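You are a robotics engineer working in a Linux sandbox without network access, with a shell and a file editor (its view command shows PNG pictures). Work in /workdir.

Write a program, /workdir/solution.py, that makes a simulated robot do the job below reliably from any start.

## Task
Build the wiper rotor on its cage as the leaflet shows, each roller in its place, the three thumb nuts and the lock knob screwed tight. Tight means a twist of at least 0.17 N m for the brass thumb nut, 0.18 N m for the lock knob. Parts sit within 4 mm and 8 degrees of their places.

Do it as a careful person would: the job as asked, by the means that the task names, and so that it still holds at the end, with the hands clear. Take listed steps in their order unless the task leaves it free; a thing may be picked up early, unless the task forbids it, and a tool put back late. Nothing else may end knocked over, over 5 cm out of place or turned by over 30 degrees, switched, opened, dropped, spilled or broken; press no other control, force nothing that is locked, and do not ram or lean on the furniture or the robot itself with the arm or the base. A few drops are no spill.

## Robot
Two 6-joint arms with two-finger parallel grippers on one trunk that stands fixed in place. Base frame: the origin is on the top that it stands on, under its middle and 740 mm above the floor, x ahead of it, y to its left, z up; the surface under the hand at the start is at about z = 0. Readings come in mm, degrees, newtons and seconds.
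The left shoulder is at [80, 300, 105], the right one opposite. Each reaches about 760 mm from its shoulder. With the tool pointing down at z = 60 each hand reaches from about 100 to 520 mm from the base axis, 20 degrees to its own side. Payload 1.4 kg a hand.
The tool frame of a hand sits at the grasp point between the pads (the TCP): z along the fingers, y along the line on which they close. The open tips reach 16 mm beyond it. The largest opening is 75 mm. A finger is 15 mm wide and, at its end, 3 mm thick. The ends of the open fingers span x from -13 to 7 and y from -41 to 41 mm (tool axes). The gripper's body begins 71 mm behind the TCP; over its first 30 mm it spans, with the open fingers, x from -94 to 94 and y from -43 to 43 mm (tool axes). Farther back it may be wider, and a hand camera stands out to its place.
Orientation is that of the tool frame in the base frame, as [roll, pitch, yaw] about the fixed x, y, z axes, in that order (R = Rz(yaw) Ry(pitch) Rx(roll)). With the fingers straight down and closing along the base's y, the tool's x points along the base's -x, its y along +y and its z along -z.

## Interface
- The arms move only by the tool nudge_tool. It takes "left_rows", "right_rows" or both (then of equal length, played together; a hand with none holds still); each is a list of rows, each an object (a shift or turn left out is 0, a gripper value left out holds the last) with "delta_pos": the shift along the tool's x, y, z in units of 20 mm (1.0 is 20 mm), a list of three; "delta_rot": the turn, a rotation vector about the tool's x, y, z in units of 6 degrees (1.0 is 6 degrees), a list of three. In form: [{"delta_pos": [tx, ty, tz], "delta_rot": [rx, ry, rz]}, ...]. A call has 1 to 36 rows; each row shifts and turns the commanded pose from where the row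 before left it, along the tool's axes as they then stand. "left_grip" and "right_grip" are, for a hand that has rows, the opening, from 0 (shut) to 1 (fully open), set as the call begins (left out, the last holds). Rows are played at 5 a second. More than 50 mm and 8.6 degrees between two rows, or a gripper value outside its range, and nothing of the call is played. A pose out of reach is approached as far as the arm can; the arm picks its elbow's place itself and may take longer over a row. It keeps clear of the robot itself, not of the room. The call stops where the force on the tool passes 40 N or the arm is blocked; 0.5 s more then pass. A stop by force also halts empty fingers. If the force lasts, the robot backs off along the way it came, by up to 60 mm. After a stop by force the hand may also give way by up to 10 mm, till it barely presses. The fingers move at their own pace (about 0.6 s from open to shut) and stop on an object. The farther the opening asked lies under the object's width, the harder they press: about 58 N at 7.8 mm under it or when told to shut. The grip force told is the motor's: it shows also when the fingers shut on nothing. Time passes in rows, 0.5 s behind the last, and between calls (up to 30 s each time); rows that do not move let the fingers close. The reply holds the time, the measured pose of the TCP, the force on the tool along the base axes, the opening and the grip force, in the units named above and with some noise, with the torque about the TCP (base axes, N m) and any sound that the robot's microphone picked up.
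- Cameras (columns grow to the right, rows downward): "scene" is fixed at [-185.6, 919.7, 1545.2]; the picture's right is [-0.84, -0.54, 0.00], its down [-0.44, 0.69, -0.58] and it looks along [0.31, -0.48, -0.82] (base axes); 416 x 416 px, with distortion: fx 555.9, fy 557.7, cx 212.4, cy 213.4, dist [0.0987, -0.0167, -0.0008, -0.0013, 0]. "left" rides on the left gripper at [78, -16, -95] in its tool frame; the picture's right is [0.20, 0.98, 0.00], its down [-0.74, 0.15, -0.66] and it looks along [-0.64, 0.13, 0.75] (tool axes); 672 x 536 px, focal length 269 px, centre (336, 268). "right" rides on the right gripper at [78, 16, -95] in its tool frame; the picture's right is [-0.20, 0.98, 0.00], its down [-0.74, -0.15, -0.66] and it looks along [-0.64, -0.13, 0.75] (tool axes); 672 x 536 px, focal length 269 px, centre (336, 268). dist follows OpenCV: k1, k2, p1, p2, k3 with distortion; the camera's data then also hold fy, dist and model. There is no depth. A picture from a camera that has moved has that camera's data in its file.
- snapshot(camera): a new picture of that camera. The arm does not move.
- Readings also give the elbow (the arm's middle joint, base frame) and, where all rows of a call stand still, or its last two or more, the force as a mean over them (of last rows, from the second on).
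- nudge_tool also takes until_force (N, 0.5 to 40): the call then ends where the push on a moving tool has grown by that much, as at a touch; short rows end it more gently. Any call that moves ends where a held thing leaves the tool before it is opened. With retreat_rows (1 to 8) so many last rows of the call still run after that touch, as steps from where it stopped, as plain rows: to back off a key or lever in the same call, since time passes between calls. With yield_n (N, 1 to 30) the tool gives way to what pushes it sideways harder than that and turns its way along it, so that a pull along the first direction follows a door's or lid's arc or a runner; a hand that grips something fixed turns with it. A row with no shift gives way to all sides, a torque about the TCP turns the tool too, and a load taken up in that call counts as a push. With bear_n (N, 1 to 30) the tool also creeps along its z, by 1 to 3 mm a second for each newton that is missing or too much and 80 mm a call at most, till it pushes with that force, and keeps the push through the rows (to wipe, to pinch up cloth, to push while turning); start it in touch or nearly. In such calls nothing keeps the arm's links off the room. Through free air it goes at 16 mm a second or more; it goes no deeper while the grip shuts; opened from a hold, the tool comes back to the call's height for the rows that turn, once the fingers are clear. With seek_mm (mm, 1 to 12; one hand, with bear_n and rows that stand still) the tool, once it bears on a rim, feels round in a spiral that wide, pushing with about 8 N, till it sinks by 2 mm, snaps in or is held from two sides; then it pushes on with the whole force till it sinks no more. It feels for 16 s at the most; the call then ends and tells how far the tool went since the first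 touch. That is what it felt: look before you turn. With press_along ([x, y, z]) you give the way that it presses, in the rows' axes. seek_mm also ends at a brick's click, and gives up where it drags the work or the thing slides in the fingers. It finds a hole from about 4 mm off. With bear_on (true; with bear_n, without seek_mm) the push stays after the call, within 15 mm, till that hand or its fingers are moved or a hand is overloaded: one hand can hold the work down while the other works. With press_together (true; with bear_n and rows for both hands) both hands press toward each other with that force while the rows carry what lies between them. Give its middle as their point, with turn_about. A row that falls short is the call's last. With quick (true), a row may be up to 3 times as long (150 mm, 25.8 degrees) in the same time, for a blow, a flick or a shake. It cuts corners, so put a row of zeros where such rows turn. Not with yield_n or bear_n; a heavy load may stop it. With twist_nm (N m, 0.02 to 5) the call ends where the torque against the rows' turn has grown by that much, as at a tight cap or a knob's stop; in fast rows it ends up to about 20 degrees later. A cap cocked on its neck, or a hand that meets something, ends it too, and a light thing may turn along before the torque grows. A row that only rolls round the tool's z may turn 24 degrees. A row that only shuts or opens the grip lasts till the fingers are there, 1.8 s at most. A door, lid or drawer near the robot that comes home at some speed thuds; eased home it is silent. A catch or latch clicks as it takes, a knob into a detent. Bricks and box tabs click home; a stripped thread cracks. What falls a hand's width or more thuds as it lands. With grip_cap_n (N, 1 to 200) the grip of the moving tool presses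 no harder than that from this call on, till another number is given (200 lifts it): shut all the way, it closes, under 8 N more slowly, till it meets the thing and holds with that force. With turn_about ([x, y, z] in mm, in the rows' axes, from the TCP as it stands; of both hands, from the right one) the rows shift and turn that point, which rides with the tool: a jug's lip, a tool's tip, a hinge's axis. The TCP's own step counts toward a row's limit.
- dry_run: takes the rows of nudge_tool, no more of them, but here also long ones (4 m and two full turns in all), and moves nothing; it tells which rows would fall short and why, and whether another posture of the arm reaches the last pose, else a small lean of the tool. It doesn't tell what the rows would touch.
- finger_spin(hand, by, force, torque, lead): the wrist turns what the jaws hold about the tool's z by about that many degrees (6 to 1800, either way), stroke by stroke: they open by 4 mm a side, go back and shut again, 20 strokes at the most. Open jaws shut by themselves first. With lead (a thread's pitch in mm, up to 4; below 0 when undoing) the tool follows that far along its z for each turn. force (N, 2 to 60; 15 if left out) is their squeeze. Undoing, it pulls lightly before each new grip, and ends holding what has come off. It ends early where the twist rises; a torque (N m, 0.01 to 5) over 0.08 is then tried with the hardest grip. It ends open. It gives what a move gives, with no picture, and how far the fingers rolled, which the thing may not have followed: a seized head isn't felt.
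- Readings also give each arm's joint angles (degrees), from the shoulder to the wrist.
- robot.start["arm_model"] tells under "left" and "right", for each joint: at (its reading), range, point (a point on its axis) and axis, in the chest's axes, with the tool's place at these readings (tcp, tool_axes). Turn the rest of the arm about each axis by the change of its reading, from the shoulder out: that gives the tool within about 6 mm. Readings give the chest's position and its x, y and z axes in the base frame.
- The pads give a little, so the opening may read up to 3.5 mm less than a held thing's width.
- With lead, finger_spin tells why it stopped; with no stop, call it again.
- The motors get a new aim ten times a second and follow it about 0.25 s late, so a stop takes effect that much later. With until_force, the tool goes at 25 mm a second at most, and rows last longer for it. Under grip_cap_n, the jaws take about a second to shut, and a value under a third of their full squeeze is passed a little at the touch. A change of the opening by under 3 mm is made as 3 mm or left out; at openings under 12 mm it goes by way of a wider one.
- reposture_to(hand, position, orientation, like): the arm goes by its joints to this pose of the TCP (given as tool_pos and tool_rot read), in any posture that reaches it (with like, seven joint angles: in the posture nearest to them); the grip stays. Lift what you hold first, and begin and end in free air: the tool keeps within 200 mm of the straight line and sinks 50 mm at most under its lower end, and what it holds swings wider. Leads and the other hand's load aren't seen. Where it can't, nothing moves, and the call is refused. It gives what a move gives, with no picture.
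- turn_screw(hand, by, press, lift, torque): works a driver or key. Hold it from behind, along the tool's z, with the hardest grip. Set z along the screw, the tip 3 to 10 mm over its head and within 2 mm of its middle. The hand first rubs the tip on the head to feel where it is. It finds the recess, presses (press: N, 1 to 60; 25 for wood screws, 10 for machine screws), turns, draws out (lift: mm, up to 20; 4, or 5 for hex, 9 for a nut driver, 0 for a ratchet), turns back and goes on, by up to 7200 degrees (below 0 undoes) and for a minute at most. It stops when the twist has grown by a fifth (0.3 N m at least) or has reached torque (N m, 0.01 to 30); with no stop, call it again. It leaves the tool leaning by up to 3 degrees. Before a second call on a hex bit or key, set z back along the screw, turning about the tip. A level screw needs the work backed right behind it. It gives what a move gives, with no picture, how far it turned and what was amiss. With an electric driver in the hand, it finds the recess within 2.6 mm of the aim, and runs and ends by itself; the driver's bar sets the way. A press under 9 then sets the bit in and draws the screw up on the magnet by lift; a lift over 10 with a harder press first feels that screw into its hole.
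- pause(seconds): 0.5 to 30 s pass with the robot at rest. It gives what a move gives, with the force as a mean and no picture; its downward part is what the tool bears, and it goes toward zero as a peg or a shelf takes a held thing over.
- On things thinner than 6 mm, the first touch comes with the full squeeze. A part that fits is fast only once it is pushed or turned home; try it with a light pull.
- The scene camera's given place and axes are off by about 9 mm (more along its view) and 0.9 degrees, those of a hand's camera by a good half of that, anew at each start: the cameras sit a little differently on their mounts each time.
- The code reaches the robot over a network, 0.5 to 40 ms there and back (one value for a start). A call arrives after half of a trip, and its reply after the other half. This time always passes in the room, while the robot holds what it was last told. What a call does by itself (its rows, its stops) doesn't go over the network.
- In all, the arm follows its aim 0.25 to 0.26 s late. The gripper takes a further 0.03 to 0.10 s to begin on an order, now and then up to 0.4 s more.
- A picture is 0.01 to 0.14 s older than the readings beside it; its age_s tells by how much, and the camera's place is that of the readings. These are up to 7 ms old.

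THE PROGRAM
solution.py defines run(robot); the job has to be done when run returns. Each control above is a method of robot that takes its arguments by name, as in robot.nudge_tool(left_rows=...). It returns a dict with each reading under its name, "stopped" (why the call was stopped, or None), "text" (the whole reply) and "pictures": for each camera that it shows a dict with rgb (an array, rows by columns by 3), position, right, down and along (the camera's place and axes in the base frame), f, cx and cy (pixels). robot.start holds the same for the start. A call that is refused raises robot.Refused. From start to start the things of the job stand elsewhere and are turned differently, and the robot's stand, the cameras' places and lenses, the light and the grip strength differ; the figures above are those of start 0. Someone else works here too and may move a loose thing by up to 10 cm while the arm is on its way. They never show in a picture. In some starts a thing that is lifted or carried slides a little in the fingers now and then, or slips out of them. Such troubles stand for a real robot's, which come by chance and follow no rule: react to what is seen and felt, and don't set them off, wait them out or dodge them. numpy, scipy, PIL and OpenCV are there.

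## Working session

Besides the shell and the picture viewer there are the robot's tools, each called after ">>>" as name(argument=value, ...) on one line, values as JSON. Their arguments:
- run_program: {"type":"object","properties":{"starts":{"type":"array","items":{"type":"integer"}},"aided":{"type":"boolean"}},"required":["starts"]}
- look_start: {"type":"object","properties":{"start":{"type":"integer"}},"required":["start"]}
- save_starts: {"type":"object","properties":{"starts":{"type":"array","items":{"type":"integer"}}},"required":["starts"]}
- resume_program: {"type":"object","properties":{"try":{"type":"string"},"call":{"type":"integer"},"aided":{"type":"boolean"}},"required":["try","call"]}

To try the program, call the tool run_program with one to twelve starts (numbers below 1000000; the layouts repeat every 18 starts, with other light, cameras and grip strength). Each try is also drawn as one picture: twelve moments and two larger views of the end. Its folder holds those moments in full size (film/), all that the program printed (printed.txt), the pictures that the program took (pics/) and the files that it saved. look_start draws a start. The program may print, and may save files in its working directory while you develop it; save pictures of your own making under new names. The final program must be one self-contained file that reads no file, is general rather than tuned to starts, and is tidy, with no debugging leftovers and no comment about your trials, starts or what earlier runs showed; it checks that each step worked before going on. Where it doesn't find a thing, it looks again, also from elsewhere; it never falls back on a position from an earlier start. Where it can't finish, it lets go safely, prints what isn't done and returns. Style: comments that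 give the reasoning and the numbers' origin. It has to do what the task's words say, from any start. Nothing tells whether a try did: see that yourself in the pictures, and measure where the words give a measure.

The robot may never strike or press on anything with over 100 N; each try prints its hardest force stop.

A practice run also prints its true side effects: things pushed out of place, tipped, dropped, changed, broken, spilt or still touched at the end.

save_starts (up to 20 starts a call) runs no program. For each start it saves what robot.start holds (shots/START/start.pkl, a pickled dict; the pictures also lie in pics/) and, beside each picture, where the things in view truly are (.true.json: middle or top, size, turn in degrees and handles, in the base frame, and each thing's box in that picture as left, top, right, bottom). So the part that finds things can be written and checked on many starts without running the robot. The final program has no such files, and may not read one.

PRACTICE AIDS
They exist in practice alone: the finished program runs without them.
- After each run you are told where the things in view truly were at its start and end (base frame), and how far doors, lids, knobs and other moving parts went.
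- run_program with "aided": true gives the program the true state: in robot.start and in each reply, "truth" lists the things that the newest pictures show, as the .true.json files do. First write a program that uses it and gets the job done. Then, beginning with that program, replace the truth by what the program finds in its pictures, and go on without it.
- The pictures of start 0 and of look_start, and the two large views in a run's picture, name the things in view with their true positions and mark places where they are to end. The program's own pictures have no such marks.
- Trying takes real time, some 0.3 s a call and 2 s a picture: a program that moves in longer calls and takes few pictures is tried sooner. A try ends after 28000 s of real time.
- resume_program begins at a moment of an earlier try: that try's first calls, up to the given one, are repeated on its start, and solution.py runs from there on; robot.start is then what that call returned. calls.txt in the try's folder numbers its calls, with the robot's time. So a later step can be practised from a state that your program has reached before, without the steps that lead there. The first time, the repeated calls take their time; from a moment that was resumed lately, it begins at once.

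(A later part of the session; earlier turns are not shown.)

```bash
cd /workdir && cat src/f_calib.py src/g_survey.py src/h_find.py
```

```text
# ---------------------------------------------------------------- calibration

# What a calibrated arm still misses in a single picture (mm and degrees).
SLACK = np.array([0.4, 0.4, 0.4, 0.08, 0.08, 0.08])


def blobs(mask, least):
    count, _, stats, middles = cv2.connectedComponentsWithStats(mask.astype(np.uint8))
    return [middles[i] for i in range(1, count) if stats[i, cv2.CC_STAT_AREA] >= least]


def find_dots(view):
    """The pixels of the red and the yellow dot and the jig's pose that they give, or None.

    Brown rollers, brass nuts and the leaflet's drawings have like colours, so a pair counts only at about
    the right distance and with the grey plate round both dots.
    """
    reds = blobs((view.red > 0.6) & (abs(view.blue) < 0.3), 8)
    yellows = blobs((view.blue < -0.55) & (view.red > 0.05) & (view.red < 0.45) & (view.light > 0.05), 8)
    grey = (abs(view.red) < 0.17) & (abs(view.blue) < 0.2)
    span = DOTS["red"] - DOTS["yellow"]
    around = np.vstack([circle(14, 10, DOTS[name])[:, :3] for name in ("red", "yellow")]
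                       + [polygon([(0, -72), (55, -72), (55, 72), (0, 72)], 10, 10)[:, :3]])
    best, found = 0.7, None
    for pair in ([red, yellow] for red in reds for yellow in yellows):
        a, b = view.on_level(pair, 10)
        scale = np.linalg.norm(a - b) / np.linalg.norm(span)
        if not 0.8 < scale < 1.25:
            continue
        turn = rmat(Z * (heading(a - b) - heading(span)))
        T = pose((a + b) / 2 - turn @ (DOTS["red"] + DOTS["yellow"]) / 2 * [scale, scale, 1], turn)
        pixel, _ = view.locate(apply(T, around * [scale, scale, 1]))
        score = grey[pixel].mean()
        if score > best:
            best, found = score, (np.array(pair), T)
    return found


def error_rows(function, errors):
    """The twist of a pose for a unit change of each of the arm's errors."""
    here = function(errors)
    return np.array([between(here, function(errors + step)) for step in 0.01 * np.eye(len(errors))]).T / 0.01


def calibrate_on_dots(arm, sightings):
    """The first, rough fit of the arm's errors: to the middles of two dots in each picture."""
    dots = np.array([DOTS["red"], DOTS["yellow"]])
    index = np.arange(len(arm.errors))
    for noise in (20, 10, 5, 3, 2, 1.5, 1.5):
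        equations = Equations(len(index))
        equations.expect(index, ERROR_MEAN - arm.errors, ERROR_SPREAD)
        for view, pixels in sightings:
            def seen(errors):
                view.T = arm.camera(view.q, errors)
                return view.project(dots)[0].ravel()
            rows = np.array([seen(arm.errors + step) - seen(arm.errors) for step in 0.01 * np.eye(len(index))]).T / 0.01
            missed = pixels.ravel() - seen(arm.errors)
            equations.add(index, rows, missed, 1 / (noise ** 2 + missed ** 2))
        arm.errors = arm.errors + equations.solve()


def fingers_in(view):
    """The two fingers as things, where the calibration puts them."""
    return [Thing("finger", finger_shape(sign), view.tool @ pose(Y * sign * view.gap / 2)) for sign in (1, -1)]


def calibrate_on_edges(arm, views, finger_views, jig, parts, reaches):
    """Fits the arm's errors to the edges of the jig, of the fingers and of parts that stand on the table.

    Each picture's slack and each part's place on the table are fitted along with them.
    """
    own = np.arange(len(arm.errors))
    slack_index = len(own) + np.arange(6 * len(views)).reshape(-1, 6)
    part_index = len(own) + slack_index.size + np.arange(2 * len(parts)).reshape(-1, 2)
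    chains = [error_rows(lambda e: arm.camera(view.q, e), arm.errors) for view in views]
    for reach in reaches:
        equations = Equations(len(own) + slack_index.size + part_index.size)
        equations.expect(own, ERROR_MEAN - arm.errors, ERROR_SPREAD)
        for index in part_index:
            equations.expect(index, np.zeros(2), [3, 3])
        for view, chain, index in zip(views, chains, slack_index):
            view.update(view.slack)
            equations.expect(index, -view.slack, SLACK)
            for thing, place in [(jig, [])] + list(zip(parts, part_index)):
                match = Match(view, thing, reach, [jig] + parts)
                rows = match.rows(view.eye)
                equations.add(np.r_[own, index, place].astype(int), np.c_[-rows @ chain, -rows, rows[:, :len(place)]],
                              match.offset, match.weights())
        for view in finger_views:
            view.update(view.slack)
            to_world = np.kron(np.eye(2), view.tool[:3, :3])
            for finger in fingers_in(view):
                match = Match(view, finger, 2 * reach, masked=False)
                equations.add(own[MOUNT], -match.rows(view.eye) @ to_world, match.offset, match.weights())
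        step = equations.solve()
        arm.errors = arm.errors + step[own]
        for view, index in zip(views, slack_index):
            view.slack = view.slack + step[index]
        for part, index in zip(parts, part_index):
            part.T = shifted(part.T, np.r_[step[index], 0])
    for view in views:
        view.update(view.slack)


# ---------------------------------------------------------------- the first look round

# The camera looks straight down from about 420 mm; the first joint then sweeps it over the table.
SURVEY_POSTURE = np.array([0.0, -3, 82, 86, 50, 90])
SURVEY_SWINGS = np.arange(-125, 44, 28)


def sweep(swings):
    return [SURVEY_POSTURE + [swing, 0, 0, 0, 0, 0] for swing in swings]


def raise_hand(hand):
    """Straight up from the start, where the fingers may hang between the rods; the tool leans as reach demands."""
    T = hand.goal
    hand.line(pose([T[0, 3], T[1, 3], 240], tool_turn(0, 22)))


def first_obstacles(hand, other):
    """Before the table is known, all of it counts as high as the rods, and its far side as a wall (the leaflet)."""
    x, y = np.mgrid[-200:700:12, -900:900:12].reshape(2, -1)
    lid = np.c_[x, y, np.full(x.size, ROD_TOP)][np.hypot(x - 60, abs(y) - 300) > 190]
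    y, z = np.mgrid[-900:900:12, 180:400:12].reshape(2, -1)
    wall = np.c_[np.full(y.size, 600), y, z]
    # The first joints' zero errors of a few degrees turn each arm's idea of the base frame, so the trunk counts thicker.
    others = [trunk_points(22), apply(inv(other.arm.foot()), arm_points(other.arm, other.q, other.gap))]
    return Obstacles([apply(hand.arm.foot(), points) for points in [lid, wall] + others])


def trunk_points(extra=0.0):
    """The trunk in the base frame: a pole that leans back, on a round foot."""
    foot, pole = (surface(Thing("trunk", Shape([drum(radius + extra, 0, top)]), np.eye(4)), 8) for radius, top in ((48, 35), (26, 700)))
    return np.vstack([foot, pole + pole[:, 2:] * (TRUNK_LEAN - Z)])


# The thin plate that the left arm stands on, in the base frame.
FOOT_PLATE = np.mgrid[24:97:6, 201:400:6, 1:2].reshape(3, -1).T


def arm_points(arm, q, gap):
    """Points all over an arm and its hand, in the world."""
    middles, radii = limb_balls(arm, q)
    skin = unit(box((-1, 0, 1), (-1, 0, 1), (-1, 0, 1)))
    corners = np.vstack(gripper_outline(gap) + [apply(arm.told_mount, CAMERA_BOX)])
    gripper = ((corners[:, None] + corners[None, ::3]) / 2).reshape(-1, 3)
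    return np.vstack([(middles[:, None] + radii[:, None, None] * skin).reshape(-1, 3), apply(arm.tool(q), gripper)])


def go_and_look(hand, q, obstacles, opening=None):
    hand.travel(q, obstacles, opening)
    return hand.look()


def jig_postures(hand, obstacles, count):
    """Postures from which the jig shows above the fingers, as unlike each other as can be, in a short round."""
    chance = np.random.default_rng(1)
    middle, found = apply(inv(hand.arm.foot()), Z * 10), []
    for q in chance.uniform([-30, -25, 40, 25, 45, -105], [66, 50, 130, 85, 135, 105], (30000, 6)):
        jig = apply(inv(hand.arm.read_pose(q) @ hand.arm.told_mount), middle)
        if (150 < jig[2] and np.linalg.norm(jig) < 400 and abs(jig[0]) < 0.7 * jig[2] and -0.65 < jig[1] / jig[2] < -0.2
                and obstacles.clearance(hand.arm, q, 75) > 35):
            found.append(q)
        if len(found) == 80:
            break
    chosen = [hand.q]
    for _ in range(min(count, len(found))):
        chosen.append(max(found, key=lambda q: min(span(q, c) for c in chosen)))
    postures = [chosen.pop(0)]
    while chosen:
        postures.append(chosen.pop(int(np.argmin([span(postures[-1], q) for q in chosen]))))
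    return postures[1:]


def place_arm(arm, views):
    """Puts the arm roughly into the jig's frame, by the dots in the views."""
    sightings = [(view, dots) for view in views for dots in [find_dots(view)] if dots]
    if not sightings:
        raise Failed("the jig's coloured dots are not to be seen")
    places = np.array([T[:2, 3] for _, (_, T) in sightings])
    apart = np.linalg.norm(places[:, None] - places, axis=2)
    best = np.minimum(apart, 80).sum(axis=1).argmin()
    T = sightings[best][1][1]
    arm.placement = inv(pose([T[0, 3], T[1, 3], 0], T[:3, :3])) @ arm.placement
    calibrate_on_dots(arm, [(view, pixels) for (view, (pixels, _)), far in zip(sightings, apart[best]) if far < 80])
    for view in views:
        view.update()


def look_round(hand, other):
    """Surveys the table with shut fingers, which hide least, then calibrates the arm on close views of the jig."""
    views, obstacles = [], first_obstacles(hand, other)
    for swings in (SURVEY_SWINGS, SURVEY_SWINGS[:1:-1] - 14):
        views += [go_and_look(hand, q, obstacles, 0) for q in sweep(swings)]
        if any(map(find_dots, views)):
            break
    place_arm(hand.arm, views)
    obstacles = first_obstacles(hand, other)
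    close = [go_and_look(hand, q, obstacles, 75) for q in jig_postures(hand, obstacles, 8) if hand.route(q, obstacles, 75)]
    views += close
    hand.travel(PARKED, obstacles)
    place_arm(hand.arm, views)
    calibrate_on_edges(hand.arm, views, [], PLATE, [], (6, 5, 4, 3))
    calibrate_on_edges(hand.arm, views, close, JIG, [], (4, 3, 3, 2, 2))
    return views


# ---------------------------------------------------------------- finding things on the table


class Patch:
    """A grid of cells over a piece of the table."""

    CELL = 3.0

    def __init__(self, low, high):
        self.x, self.y = np.mgrid[low[0]:high[0]:self.CELL, low[1]:high[1]:self.CELL]

    def from_above(self, view, image, z):
        """What an image of the view holds where each cell shows at the height z; 0 outside it."""
        lens = np.array([[view.f, 0, view.centre[0]], [0, view.f, view.centre[1]], [0, 0, 1]])
        back = inv(view.T)
        H = lens @ np.c_[back[:3, 1] * self.CELL, back[:3, 0] * self.CELL, apply(back, [self.x[0, 0], self.y[0, 0], z])]
        depth = H[2, 0] * np.arange(self.x.shape[1]) + H[2, 1] * np.arange(self.x.shape[0])[:, None] + H[2, 2]
        return cv2.warpPerspective(image, H, self.x.shape[::-1], flags=cv2.INTER_NEAREST | cv2.WARP_INVERSE_MAP) * (depth > 30)

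    def count(self, views, colour, z):
        """For each cell, how many views see it at the height z, and how many of them see the colour there."""
        marks = np.array([self.from_above(view, view.open * (1 + view.coloured(colour)), z) for view in views])
        return (marks > 0).sum(axis=0), (marks == 2).sum(axis=0)

    def near(self, at, radius):
        return np.hypot(self.x - at[0], self.y - at[1]) < radius

    def within(self, T, x, y):
        """The cells in a rectangle of the frame T."""
        local = apply(inv(T), np.dstack([self.x, self.y, 0 * self.x]))
        return (local[..., 0] > x[0]) & (local[..., 0] < x[1]) & (local[..., 1] > y[0]) & (local[..., 1] < y[1])

    def relief(self, views):
        """How high things may stand on each cell: wherever a picture shows the mat, its line of sight is empty."""
        levels = np.array([4, 11, 18, 27, 37, 50, 65, 85, 110, 140, 175, 210, 250, 290])
        seen, empty = np.swapaxes([self.count(views, "mat", z) for z in levels], 0, 1)
        # Shiny parts mirror the mat now and then, so of many pictures a few may disagree.
        return np.r_[0, levels[1:], 330][np.cumprod(empty <= seen // 8, axis=0).sum(axis=0)]

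    def points(self, height):
        """Points on the tops and the walls of a map of heights."""
        height = ndimage.maximum_filter(height, 2)[::2, ::2]
        x, y, lowest = self.x[::2, ::2], self.y[::2, ::2], ndimage.minimum_filter(height, 3)
        points = [np.c_[x[height > 0], y[height > 0], height[height > 0]]]
        for z in range(3, 330, 7):
            wall = (lowest < z) & (z < height)
            points.append(np.c_[x[wall], y[wall], np.full(wall.sum(), z)])
        return np.vstack(points)

    def spots(self, votes, patterns, count):
        """The best places for any of the patterns (parts at the origin): votes on its face, and none just round it."""
        size = int((patterns[0].kind.size + 8) / self.CELL)
        cells = np.mgrid[-size:size + 1, -size:size + 1].reshape(2, -1).T * self.CELL
        scores = []
        for pattern in patterns:
            face = on_face(pattern, cells).reshape(2 * size + 1, -1)
            away = ndimage.distance_transform_edt(~ndimage.binary_fill_holes(face), self.CELL)
            halo = (away > 3.5) & (away < 9.5)
            scores.append(cv2.filter2D(votes, -1, face / face.sum() - 0.7 * halo / halo.sum()))
        score, which = np.max(scores, axis=0), np.argmax(scores, axis=0)
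        peaks = np.argwhere((score == ndimage.maximum_filter(score, 7)) & (score > 0.2))
        best = sorted(map(tuple, peaks), key=lambda cell: -score[cell])[:count]
        return [shifted(patterns[which[cell]].T, [self.x[cell], self.y[cell], 0]) for cell in best]


def face_level(part):
    """The height of the face that shows a part's colour best: flanks mirror the mat, faces that look up do not."""
    return apply(part.T, Z * part.kind.face)[2]


def on_face(part, places):
    return part.shape.contains(apply(inv(part.T), np.c_[places, np.full(len(places), face_level(part) - 0.5)]))


def colour_share(part, views):
    """How much of a part's face has its colour in the views."""
    size = part.kind.size
    places = part.at[:2] + np.mgrid[-size:size:2, -size:size:2].reshape(2, -1).T
    places = places[on_face(part, places)]
    points = np.c_[places, np.full(len(places), face_level(part))]
    shares = [view.coloured(part.kind.colour)[pixel][clear].mean()
              for view in views for pixel, clear in [view.locate(points)] if clear.any()]
    return float(np.median(shares)) if shares else 0.0


def good_views(thing, views, count=5):
    """The views that show most of a thing, from near by."""
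    points = surface(thing, 9)
    shares = [view.locate(points)[1].mean() for view in views]
    ranked = sorted(zip(shares, views), key=lambda pair: np.linalg.norm(pair[1].eye - thing.at) / (pair[0] + 0.01) ** 3)
    return [view for share, view in ranked if share > 0.6][:count]


ON_TABLE = np.array([8, 8, 0.01, 0.01, 0.01, 20])  # how far off a first guess of a standing part may be
ANYHOW = np.array([8, 8, 8, 10, 10, 20])


def choose_pose(part, poses, views, others):
    """Gives a part that one of the poses at which most of its edges show."""
    part.T = max(poses, key=lambda T: sum(Match(view, part.kind.at(T), 3, others).agreement(1.5) for view in views))


def examine(kind, T, views, others):
    """Fits a part of this kind, from a rough pose, to the views.  Returns how well it fits (0 to 1) and the part."""
    part = kind.at(T)
    views = good_views(part, views)
    if not views:
        return 0.0, part
    # The ring often leans on its stand; all else stands level.
    spread = ANYHOW if kind is RING else ON_TABLE
    around = [T] + [shifted(T, polar(radius, bearing + 30 * radius)) for radius in (3, 6) for bearing in range(0, 360, 60)]
    choose_pose(part, around, views[:3], others)
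    fit(part, views, spread, (10, 8, 6, 5, 4, 3) if kind is RING else (4, 3, 3), others)
    if kind in (RING, COUPLING):
        choose_pose(part, [part.T @ pose(turn=rmat(Z * by)) for by in range(0, kind.period, 5)], views[:3], others)
    share, _ = fit(part, views, spread, (3, 2, 2), others)
    return share * (0.4 + 0.6 * colour_share(part, views)), part


def candidates(kind, views, patch, others):
    """Parts of a kind that may stand on the patch, each with its score."""
    turns = range(0, 120, 10) if kind is SPIDER else [0]
    patterns = [kind.at(pose(Z * 7 * (kind is RING), rmat(Z * turn))) for turn in turns]
    seen, hits = patch.count(views, kind.colour, face_level(patterns[0]))
    votes = hits / np.maximum(seen, min(2, len(views)))
    return [examine(kind, T, views, others) for T in patch.spots(votes, patterns, kind.count + 4)]


def overlap(a, b):
    return np.linalg.norm((a.at - b.at)[:2]) < 0.6 * (min(a.kind.radius, 28) + min(b.kind.radius, 28))


def find_parts(wanted, views, patch, known):
    """Finds as many as it can of the wanted parts (a list of kinds); the best fit wins where two lie at one place."""
    scored = [pair for kind in KINDS if kind in wanted for pair in candidates(kind, views, patch, [JIG] + known)]
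    found = []
    for score, part in sorted(scored, key=lambda pair: -pair[0]):
        missing = wanted.count(part.kind) > sum(other.kind is part.kind for other in found)
        if score > 0.55 and missing and not any(overlap(part, other) for other in found + known):
            part.score = score
            found.append(part)
    return found


def base_frame(hands):
    """Where the robot's base truly lies in the world, by the two shoulders."""
    left, right = (apply(hand.arm.foot(), hand.arm.shoulder) for hand in hands)
    turn = rmat(Z * (heading(left - right) - 90))
    return pose((left + right) / 2 * [1, 1, 0] - turn @ [60, 0, 0], turn)


def fixed_points(views, patch, base, parts):
    """Points on everything that stays where it is: the robot, the jig, the ring's stand, the leaflet and the like."""
    height = patch.relief(views)
    known = patch.within(np.eye(4), (-92, 86), (-97, 97)) | patch.near(base[:3, 3], 75)
    known |= patch.within(base, (8, 112), (185, 415)) | patch.within(base, (8, 112), (-415, -185))
    for part in parts:
        known |= patch.near(part.at, part.kind.radius + 10)
    height[~ndimage.binary_opening((height > 0) & ~known, np.ones((3, 3)))] = 0
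    # Where no mat shows behind a thing, the relief is as high as can be.  Only the leaflet, at the far side, is tall.
    seen, hits = patch.count(views, "white", 8)
    height = np.where(patch.within(base, (480, 900), (-900, 900)), height, np.minimum(height, 60 * (seen > 0)))
    # The ring's stand is a white rectangle with rails 12 mm high; the ring hides some of it.
    white = ndimage.binary_opening((hits > 0.6 * seen) & ~patch.within(np.eye(4), (-85, 80), (-90, 90)), np.ones((2, 2)))
    for part in parts:
        if part.kind is not RING:
            white &= ~patch.near(part.at, part.kind.radius + 5)
    labels, _ = ndimage.label(ndimage.binary_dilation(white | (patch.count(views, "tan", 15)[1] > 0.5 * seen), iterations=2))
    for number, cells in enumerate(ndimage.find_objects(labels), 1):
        own = white & (labels == number)
        if own.sum() > 30 and 70 < max(labels[cells].shape) * patch.CELL < 220:
            height[ndimage.binary_dilation(labels == number, iterations=3)] = 0
            height[ndimage.find_objects(own.astype(int))[0]] = 12
    plate = np.mgrid[-80:76:5, -85:86:5, 3:11:7].reshape(3, -1).T
    return [patch.points(height), plate, surface(JIG, 4), apply(base, np.vstack([trunk_points(), FOOT_PLATE, FOOT_PLATE * [1, -1, 1]]))]
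```

```bash
cd /workdir && cat src/i_plan.py src/j_bench.py src/k_work.py
```

```text
# ---------------------------------------------------------------- the steps, and the ways to do them


class Step:
    """A part's place ("seat"), and the heights of the tip and of the ledges on which it may catch on its way there."""

    def __init__(self, kind, where, seat, ledges):
        self.kind, self.seat, self.entry = kind, seat, ledges[0]
        self.name = f"the {kind.name} {where}"
        self.bottom = seat[2, 3]
        self.ledges = [z for z in ledges if z > self.bottom + 3]
        # A nut or knob drops over the plain lead-in of its stud and then rests on the thread.
        self.rest = self.entry - LEAD_IN if kind in (NUT, KNOB) else self.bottom

    def at_height(self, z, turn=0.0):
        return shifted(self.seat, Z * (z - self.bottom)) @ pose(turn=rmat(Z * turn))


LEAD_IN = 5.5
# The leaflet's pictures 2, 3, 5 and 6: each rod's rollers from the bottom up.  The ring (picture 4) lies halfway.
ROLLERS = {"red": (LONG, SHORT, MEDIUM, MEDIUM), "green": (MEDIUM, MEDIUM, SHORT, LONG), "yellow": (SHORT, LONG, LONG, SHORT)}


def leaflet_steps():
    """The leaflet's pictures 2 to 11."""
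    steps, tops, rod = [], dict.fromkeys(RODS, CAGE_TOP), (ROD_TOP, ROD_SHOULDER)
    for layer in range(4):
        if layer == 2:
            steps.append(Step(RING, "on the rods", pose(Z * tops["red"]), rod))
            tops = {name: z + RING.height for name, z in tops.items()}
        for name, kinds in ROLLERS.items():
            steps.append(Step(kinds[layer], f"in layer {layer + 1} of the {name} rod", pose(RODS[name] + Z * tops[name]), rod))
            tops[name] += kinds[layer].height
    steps.append(Step(SPIDER, "on the rods", pose(Z * SPIDER_SEAT), (ROD_TOP,)))
    steps += [Step(NUT, f"on the {name} rod", pose(at + Z * (SPIDER_SEAT + 6)), (ROD_TOP,)) for name, at in RODS.items()]
    shaft = SPIDER_SEAT + np.array([SPIDER.height, 60.5, 41.6])
    return steps + [Step(kind, "on the shaft", pose(Z * (SPIDER_SEAT + z)), shaft) for kind, z in ((DISC, 28.2), (COUPLING, 41.6), (KNOB, 61.8))]


def turns_of(kind):
    """The turns about its axis after which a part is as good as before."""
    return range(0, 360, kind.period or 15)


# The last 16 mm of a finger's pad, a wedge, in the tool frame.
PAD = np.array([[x, 0, z] for z in range(17) for x in range(-20, 8) if x >= -4 - 0.93 * (16 - z)], float)


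def grip_at(at, turn):
    """The tool's pose in which the pads' lowest corner is as high as a point, and their lowest 9 mm centre on it."""
    pad = PAD @ turn.T
    lowest = pad[:, 2].min()
    return pose(at - np.r_[pad[pad[:, 2] < lowest + 9, :2].mean(axis=0), lowest], turn)


def grips_on(kind, pitch):
    """The poses of the tool, in a part's frame, in which it can hold that part with the fingers leant by pitch."""
    if kind is RING:
        # Across its wall, between two holes, so that the fingers go down between the rods.
        spots = [(polar(40, b + aside), b + aside + way) for b in (60, 180, 300) for aside in (0, -18, 18) for way in (90, -90)]
    else:
        # The coupling is drawn round but is 24 mm across one way and 28 the other, in step with its hexagon.
        spots = [(np.zeros(3), b) for b in range(0, 360, 60 if kind is COUPLING else 15)]
    return [grip_at(at + Z * kind.reach, tool_turn(bearing, pitch)) for at, bearing in spots]


def opening_for(kind):
    return kind.width + 13


def release_for(kind):
    return kind.width + 7


def hover_for(kind):
    """How far above its grip the hand waits and looks: with the fingertips clear of the part's top."""
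    return max(35, kind.height - kind.reach + 12)


def comfort(q):
    """Less near a joint's limit, with a straight elbow or with a wrist that is bent far aside."""
    return min(room(q), 10) / 2 - max(55 - q[2], 0) / 4 - abs(q[4] - 90) / 12


def rate_column(hand, T, heights, gap, obstacles, least=3.0):
    """How good it is to move the tool straight up and down through these heights above T; None if it can't be done."""
    postures = []
    for height in heights:
        postures.append(hand.arm.solve(shifted(T, Z * height)))
        if postures[-1] is None or any(span(postures[-1], q) < 50 for q in hand.refused):
            return None
    clear = 20.0
    for q in postures:
        clear = min(clear, obstacles.from_arm(hand.arm, q, gap))
        if clear < least:
            return None
    return min(map(comfort, postures)) - 40 / clear


def rate_on_table(hand, kind, T, obstacles):
    """How good a tool pose is for taking a part from the table or setting it down."""
    return rate_column(hand, T, (0, hover_for(kind) / 2, hover_for(kind)), opening_for(kind), obstacles)


def pick_options(hand, part, pitch, obstacles):
    """The grips with which a hand can take a part, each with its rating."""
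    rated = [(rate_on_table(hand, part.kind, part.T @ grip, obstacles), grip) for grip in grips_on(part.kind, pitch)]
    return [(rating, grip) for rating, grip in rated if rating is not None]


ABOVE = 20.0  # a part comes in so far above the tip that it has to go over


def lowest_height(hand, grip, step, turn, obstacles):
    """How far down its rod the hand can take a part before the gripper or the arm comes near anything."""
    lowest = step.entry
    for z in np.linspace(step.entry, step.rest, int((step.entry - step.rest) / 7) + 2):
        q = hand.arm.solve(step.at_height(z, turn) @ grip)
        if q is None or obstacles.from_arm(hand.arm, q, release_for(step.kind)) < 3:
            break
        lowest = z
    return lowest


def place_option(hand, grip, step, obstacles):
    """The best turn of the part for this step, with its rating, or None.  The less it has to slide by itself the better."""
    heights = (ABOVE, 0, max(step.rest, step.ledges[-1] - 10) - step.entry)
    rated = [(rate_column(hand, step.at_height(step.entry, turn) @ grip, heights, release_for(step.kind), obstacles), turn)
             for turn in turns_of(step.kind)]
    best = sorted(pair for pair in rated if pair[0] is not None)[-5:]
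    return max([(rating - (lowest_height(hand, grip, step, turn, obstacles) - step.rest) / 15, turn) for rating, turn in best],
               default=None)


def looking_postures(arm, target):
    """Postures in which the camera looks down at a point from 20 or 30 cm, with the fingers out of the way."""
    for bearing in range(-180, 180, 15):
        for distance, elevation, pitch in ((190, 30, 38), (200, 45, 22), (260, 50, 20), (280, 35, 35), (330, 65, 5)):
            eye = target - distance * polar(math.cos(math.radians(elevation)), bearing, -math.sin(math.radians(elevation)))
            turn = tool_turn(bearing, pitch)
            q = arm.solve(pose(eye - turn @ arm.told_mount[:3, 3], turn), 4)
            if q is not None:
                yield q


# ---------------------------------------------------------------- the bench: what lies where


class Bench:
    """The two hands and what is known of the things on the table."""

    def __init__(self, robot):
        self.hands = [Hand(robot, "left"), Hand(robot, "right")]
        self.base, self.fixed, self.loose, self.mounted = None, [], [], []

    def other(self, hand):
        return self.hands[hand is self.hands[0]]

    def things(self):
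        return [JIG] + self.mounted + self.loose

    def missing(self):
        """The kinds of the parts whose place is not known."""
        known = [part.kind for part in self.loose + self.mounted + [hand.held for hand in self.hands if hand.held]]
        return [kind for kind in KINDS for _ in range(kind.count - known.count(kind))]

    def obstacles(self, hand, without=None, planning=False):
        """All that the hand has to avoid, but for one part.  In planning, the other arm counts as parked."""
        other = self.other(hand)
        points = self.fixed + [surface(part, 3.5) for part in self.loose + self.mounted if part is not without]
        return Obstacles(points + [arm_points(other.arm, PARKED if planning else other.q, other.gap)])

    def table(self):
        return Patch(apply(self.base, [-150, -780, 0]), apply(self.base, [780, 780, 0]))

    def survey(self):
        """Calibrates both arms and finds the parts."""
        for hand in self.hands:
            raise_hand(hand)
        for hand in self.hands:
            hand.travel(PARKED, first_obstacles(hand, self.other(hand)))
        views = [view for hand in self.hands for view in look_round(hand, self.other(hand))]
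        self.base = base_frame(self.hands)
        self.loose = find_parts(self.missing(), views, self.table(), [])
        if self.missing():
            for hand in self.hands:
                obstacles = first_obstacles(hand, self.other(hand))
                views += [go_and_look(hand, q, obstacles, 0) for q in sweep(SURVEY_SWINGS[:0:-1] - 14)]
                hand.travel(PARKED, obstacles)
            self.loose += find_parts(self.missing(), views, self.table(), self.loose)
        self.fixed = fixed_points(views, self.table(), self.base, self.loose)

    def park(self, hand):
        if span(hand.q, PARKED) > 30:
            hand.travel(PARKED, self.obstacles(hand))

    def go(self, hand, q, opening=None, without=None):
        """Takes a hand to a posture, with the other one parked."""
        self.park(self.other(hand))
        hand.travel(q, self.obstacles(hand, without), opening)

    def views_of(self, target, first):
        """Pictures of a point from ever new sides: with the first hand, then with the other."""
        for hand in (first, self.other(first)):
            obstacles = self.obstacles(hand, planning=True)
            postures, used = list(looking_postures(hand.arm, target)), []
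            for q in sorted(postures, key=lambda q: span(q, hand.q)):
                sight = target - hand.arm.camera(q)[:3, 3]
                if len(used) < 3 and all(angle(sight, old) > 30 for old in used) and obstacles.clearance(hand.arm, q, hand.gap) > 22:
                    used.append(sight)
                    self.go(hand, q)
                    yield hand.look()

    def find_in(self, views, patch):
        """Notes the missing parts that show in the views.  Returns whether all are known now."""
        self.loose += find_parts(self.missing(), views, patch, self.loose + self.mounted)
        return not self.missing()

    def search(self, hand, near, views=()):
        """Looks for missing parts: round the place where they were last, then all over the table."""
        views, patch = list(views), Patch(near - 200, near + 200)
        if views and self.find_in(views, patch):
            return
        for view in self.views_of(near * [1, 1, 0], hand):
            views.append(view)
            if self.find_in(views, patch):
                return
        for hand in (hand, self.other(hand)):
            for q in sweep(SURVEY_SWINGS):
                self.go(hand, q, 0)
                views.append(hand.look())
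            if self.find_in(views, self.table()):
                return


def anchor(view, things):
    """Finds a picture's slack by the edges of the jig, so that it shows the rods just where they are."""
    index = np.arange(6)
    for reach in (6, 4, 3, 2):
        equations = Equations(6)
        equations.expect(index, -view.slack, 2 * SLACK)
        for thing in (PLATE, ROD_TIPS):
            match = Match(view, thing, reach, things)
            equations.add_edges(index, -match.rows(view.eye), match)
        view.update(view.slack + equations.solve())


# How far a part may sit from where it was thought to be in the fingers (tool axes): they centre it between
# them, but it can slide along the pads and swivel about the line between them.
IN_HAND = np.array([1.2, 0.3, 1.2, 1, 2, 1])


def fit_held(view, part, around, spread, reaches):
    """Fits a part that the camera's own hand holds.  Returns the share of its edges that then show."""
    guess, index = part.T, np.arange(6)
    hiders = around + [Gripper(view.tool, view.gap)]
    to_tool = np.kron(np.eye(2), view.tool[:3, :3].T)
    for reach in reaches:
        equations = Equations(6)
        equations.add(index, to_tool, to_tool @ between(part.T, guess), np.asarray(spread, float) ** -2)
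        match = Match(view, part, reach, hiders, masked=False)
        equations.add_edges(index, match.rows(part.at), match)
        part.T = twisted(part.T, equations.solve())
    return match.agreement() / max(len(match.offset), 1)


def gauge(bench, hand):
    """Measures where the held part is relative to the jig.

    Its pose in the hand is then set so that the readings give that relation, which also takes up what the
    arm's calibration misses just here.
    """
    view, around = hand.look(), [JIG] + bench.mounted
    anchor(view, around + [hand.held.kind.at(view.tool @ hand.held.T)])
    part = hand.held.kind.at(view.tool @ hand.held.T)
    share = fit_held(view, part, around, IN_HAND, (6, 5, 4, 3, 2, 2))
    LOG_("gauge", share, between(view.tool @ hand.held.T, part.T), view.slack)
    hand.held.T = inv(hand.tool) @ part.T


def seen_on_rod(bench, hand, step):
    """The step's part as it shows on its rod or shaft, at whatever height; None if it is not there."""
    kind, around = step.kind, [JIG] + bench.mounted
    for count, view in enumerate(bench.views_of(step.at_height(step.rest + kind.height / 2)[:3, 3], hand)):
        anchor(view, around + [kind.at(step.at_height(step.rest))])
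        scored = []
        for z in np.r_[step.rest, step.bottom:step.entry + 2:2.5]:
            part = kind.at(step.at_height(z))
            share, edges = fit(part, [view], [0.3, 0.3, 1.5, 1, 1, 1], (3, 2, 2), around)
            scored.append((share * (0.4 + 0.6 * colour_share(part, [view])) * (edges > 20), part))
            if scored[0][0] > 0.7:
                break
        score, part = max(scored, key=lambda pair: pair[0])
        LOG_("seen", score, part.at[2] - step.rest, scored[0][0])
        if score > 0.5:
            return part
        if count == 2:
            break
    return None


# ---------------------------------------------------------------- taking parts and setting them down

# The wrist cannot point the fingers straight down as high as the rods' tips, so all is done with leaning fingers.
PITCHES = (30, 24, 36, 42)
RELAY_PITCHES = (30, 20, 40, 10, 0, -10, -20, -30, -35, -40)


class Way:
    """Which hand takes which part, and how (the tool's pose in the part's frame); where it goes, if onto the table."""

    def __init__(self, rating, hand, part, grip, spot=None):
        self.rating, self.hand, self.part, self.grip, self.spot = rating, hand, part, grip, spot


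def direct_ways(bench, step, parts):
    """The ways in which one hand can take one of the parts and mount it, the best first."""
    ways, period = [], step.kind.period or 15
    for hand in bench.hands:
        around = bench.obstacles(hand, planning=True)
        near = [bench.obstacles(hand, part, planning=True) for part in parts]
        busy = span(hand.q, PARKED) > 30
        for pitch in PITCHES:
            placings = {}
            for part, obstacles in zip(parts, near):
                for rating, grip in pick_options(hand, part, pitch, obstacles):
                    # Grips that differ by whole periods of the part are mounted alike.
                    alike = round(heading(grip[:3, 1])) % period
                    if alike not in placings:
                        placings[alike] = place_option(hand, grip, step, around)
                    if placings[alike]:
                        ways.append(Way(rating + placings[alike][0] - abs(pitch - 30) / 3 + busy, hand, part, grip))
            if any(way.hand is hand and way.rating > -4 for way in ways):
                break
    return sorted(ways, key=lambda way: -way.rating)


def free_spots(bench, kind, hands, without=None):
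    """Places on the table for a part, with room for the fingers, that lie well for the hands; the best first."""
    x, y = np.mgrid[130:480:20, -560:561:20].reshape(2, -1)
    spots = apply(bench.base, np.c_[x, y, 0 * x])
    points = np.vstack(bench.fixed + [surface(part, 8) for part in bench.loose if part is not without])
    free = cKDTree(points[:, :2]).query(spots[:, :2])[0] - kind.radius
    # An arm is most at ease about 350 mm from its shoulder.
    awkward = np.max([abs(np.linalg.norm((spots - apply(hand.arm.foot(), hand.arm.shoulder))[:, :2], axis=1) - 350) for hand in hands], axis=0)
    chosen = []
    for i in np.argsort(awkward / 3 - np.minimum(free, 75)):
        if free[i] > 25 and len(chosen) < 12 and all(np.linalg.norm(spots[i] - spot) > 35 for spot in chosen):
            chosen.append(spots[i])
    return chosen


def landing(hand, kind, grip, spot, obstacles):
    """The best pose in which a part that is held with this grip can be stood on the spot, or None."""
    rated = [(rate_on_table(hand, kind, pose(spot, rmat(Z * turn)) @ grip, obstacles), turn) for turn in range(0, 360, 15)]
    best = max([pair for pair in rated if pair[0] is not None], default=None)
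    return best and pose(spot, rmat(Z * best[1]))


def relay_way(bench, step, parts):
    """A way to move one of the parts to where it can be mounted from, or at least to where it is easier to take."""
    picks = []
    for hand, part in ((hand, part) for hand in bench.hands for part in parts):
        obstacles = bench.obstacles(hand, part, planning=True)
        options = [Way(rating - abs(pitch - 30) / 8, hand, part, grip) for pitch in RELAY_PITCHES
                   for rating, grip in pick_options(hand, part, pitch, obstacles)]
        picks += sorted(options, key=lambda way: -way.rating)[:1]
    picks.sort(key=lambda way: -way.rating)
    nearest = min(bench.hands, key=lambda hand: np.linalg.norm(apply(hand.arm.foot(), hand.arm.shoulder)))
    for mountable in (True, False):
        for way in picks:
            obstacles = bench.obstacles(way.hand, way.part, planning=True)
            for spot in free_spots(bench, step.kind, [way.hand, nearest] if mountable else [way.hand]):
                way.spot = landing(way.hand, step.kind, way.grip, spot, obstacles)
                if way.spot is not None and (not mountable or direct_ways(bench, step, [step.kind.at(way.spot)])):
                    return way
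    raise Failed(f"no hand can get at a {step.kind.name}")


def pick(bench, way):
    """Takes a part from where it stands and lifts it."""
    hand, part, kind = way.hand, way.part, way.part.kind
    rise = Z * hover_for(kind)
    bench.go(hand, hand.posture(shifted(part.T @ way.grip, rise)), opening_for(kind))
    view = hand.look()
    seen = kind.at(part.T)
    spread = [5, 5, 0.5, 2, 2, 5] if kind is RING else [5, 5, 0.2, 0.01, 0.01, 5]
    share, _ = fit(seen, [view], spread, (12, 8, 5, 3, 2, 2), [thing for thing in bench.things() if thing is not part])
    LOG_("pick fit", kind.name, share, colour_share(seen, [view]), between(part.T, seen.T))
    if share < 0.5:
        bench.loose.remove(part)
        bench.search(hand, part.at, [view])
        raise Failed(f"the {kind.name} was no longer where it had been")
    part.T = seen.T
    T = part.T @ way.grip
    hand.settle(hand.posture(shifted(T, rise)))
    hand.line(T, 7)
    hand.grip(0)
    LOG_("shut", hand.gap, between(T, hand.tool)[:3], hand.force)
    # The fingers push the part to the middle between them.
    in_hand = inv(hand.tool) @ part.T
    hand.held = kind.at(shifted(in_hand, -Y * apply(in_hand, way.grip[:3, 3])[1]))
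    bench.loose.remove(part)
    if not holds(hand):
        raise Failed(f"the fingers missed the {kind.name}")
    hand.line(shifted(hand.goal, rise), 9)


def holds(hand):
    """The pads give, so the gap reads up to 3.5 mm less than the part's width."""
    return hand.held is not None and -4.5 < hand.gap - hand.held.kind.width < 2.5


def set_down(bench, hand, T):
    """Stands the held part on the table at the pose T."""
    kind, grip = hand.held.kind, inv(hand.held.T)
    rise = Z * hover_for(kind)
    bench.go(hand, hand.posture(shifted(T @ grip, rise)))
    # The command goes 1.5 mm too low, so that the part surely stands.
    hand.line(shifted(T @ grip, -Z * 1.5), 6)
    x, y, z = (hand.tool @ hand.held.T)[:3, 3]
    LOG_("set down", z, hand.force)
    hand.grip(opening_for(kind))
    hand.held = None
    bench.loose.append(kind.at(pose([x, y, 0], T[:3, :3])))
    hand.line(shifted(hand.goal, rise + Z * 2), 9)


# ---------------------------------------------------------------- putting parts on


def held_height(hand):
    return (hand.tool @ hand.held.T)[2, 3]


def stir(hand, step, turn, radius):
    """Presses the part lightly on the ledge that it has caught on, and circles it till its bore finds the way.

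    The arm yields by a millimetre to each newton, so a command 5 mm too low presses with 5 N.  What has to
    fit in its turn as well is rocked to and fro meanwhile.
    """
    z, grip = held_height(hand) - 5, inv(hand.held.T)
    rock = {RING: 1.5, SPIDER: 1.5, COUPLING: 2 * radius}.get(step.kind, 0)
    shares = np.r_[np.linspace(0.3, 1, 14), 1, 1, 0.8, 0.5, 0, 0]
    hand.move([hand.posture(shifted(step.at_height(z, turn + rock * share * math.sin(0.7 * i)), polar(radius * share, 50 * i)) @ grip)
               for i, share in enumerate(shares)])


def lower(hand, step, turn, lowest):
    """Takes the held part down over the tip and each ledge.  Returns whether it went all the way."""
    grip = inv(hand.held.T)
    for ledge in step.ledges:
        goal = max(ledge - 12, lowest - 5)
        for radius in (3, 5, 7, None):
            hand.line(step.at_height(goal, turn) @ grip, 4)
            LOG_("lower", goal - ledge, between(step.at_height(ledge, turn), hand.tool @ hand.held.T), hand.force)
            if held_height(hand) < ledge - 3.2:
                break
            if radius is None:
                return False
            stir(hand, step, turn, radius)
    if goal > lowest - 2:
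        hand.line(step.at_height(lowest - 2 * (lowest == step.rest), turn) @ grip, 9)
    LOG_("lowest", held_height(hand) - lowest, lowest - step.rest, hand.force)
    return True


def withdraw(hand, step):
    """Lets go and lifts the fingers clear of the tip."""
    hand.grip(release_for(step.kind))
    hand.held = None
    T = hand.goal
    for height in (28, 22, 16):
        rows = hand.line_rows(shifted(T, Z * max(step.entry + height - T[2, 3], height - 6)), 14)
        if rows:
            return hand.move(rows)


def put_on(bench, hand, step):
    """Brings the held part over its rod or the shaft, takes it down and lets it go."""
    for _ in range(3):
        option = place_option(hand, inv(hand.held.T), step, bench.obstacles(hand, planning=True))
        if option is None:
            raise Failed(f"the {step.kind.name} sits badly in the hand")
        turn = option[1]
        bench.go(hand, hand.posture(step.at_height(step.entry + ABOVE, turn) @ inv(hand.held.T)))
        gauge(bench, hand)
        grip = inv(hand.held.T)
        for _ in range(3):
            miss = hand.settle(hand.posture(step.at_height(step.entry + 8, turn) @ grip))
            if np.linalg.norm(miss[:2]) < 1.2:
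                break
        if lower(hand, step, turn, lowest_height(hand, grip, step, turn, bench.obstacles(hand))):
            return withdraw(hand, step)
        hand.line(step.at_height(step.entry + ABOVE, turn) @ grip, 6)
    raise Failed(f"{step.name} would not go on")


# ---------------------------------------------------------------- screwing

TIGHT = 0.3


def widest_stroke(bench, step, part):
    """The hand, grip and range of turns that give the longest stroke round a nut or knob.

    The wrist's own roll is of no use, as the fingers lean; the whole hand swings about the stud.
    """
    best, turns = (0,), np.arange(-180, 180, 4)
    for hand in bench.hands:
        obstacles = bench.obstacles(hand, part, planning=True)
        for pitch in (16, 20, 30, 42, 55):
            grip = grip_at(Z * (step.kind.reach + 1.5), tool_turn(0, pitch))
            free = [all(rate_column(hand, step.at_height(step.bottom, turn) @ grip, (0, step.rest - step.bottom + 1), gap, obstacles, 2.5)
                        is not None for gap in (step.kind.width - 1.5, release_for(step.kind))) for turn in turns]
            for stretch, in ndimage.find_objects(ndimage.label(free)[0]):
                low, high = turns[stretch][[0, -1]]
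                hover = hand.arm.solve(step.at_height(step.rest + 16, (low + high) / 2) @ grip)
                rating = min(high - low, 140) - abs(pitch - 30) / 3
                if hover is not None and rating > best[0]:
                    best = (rating, hand, grip, low, high)
    if best[0] < 12:
        raise Failed(f"no hand can turn {step.name}")
    return best[1:]


def screw(bench, step, part):
    """Turns a nut or knob clockwise, stroke by stroke, till it is tight."""
    hand, grip, low, high = widest_stroke(bench, step, part)
    middle, z, opening = (low + high) / 2, part.at[2], release_for(step.kind)
    LOG_("stroke", hand.name, low, high, angle(grip[:3, 2], -Z))

    def arc(start, end):
        turns = np.linspace(start, end, int(abs(end - start) / 8.3) + 2)
        return [hand.posture(step.at_height(z, turn) @ grip) for turn in np.r_[start, turns]]

    bench.go(hand, hand.posture(step.at_height(z + 16, middle) @ grip), opening + 4)
    hand.line(step.at_height(z, middle) @ grip, 5)
    hand.lag = np.zeros(6)
    turn, turned, stops = middle, 0, 0
    for _ in range(150):
        hand.move(arc(turn, high), opening)
        why = hand.play(arc(high, low), 0, twist_nm=TORQUES[stops])
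        turn = heading((inv(step.seat) @ hand.tool @ inv(grip))[:3, 0])
        turned += high - turn
        z = max(step.bottom, part.at[2] - turned / 360 - 1)
        STROKE_(hand, step, why, high - turn, turned, z)
        if why:
            stops += 1
            if stops == len(TORQUES) or "crack" in hand.reply["text"]:
                break
        if turned > 360 * 9:
            break
    hand.move(arc(turn, middle), opening)
    hand.line(step.at_height(step.rest + 16, middle) @ grip, 6)
    part.T = step.seat
```

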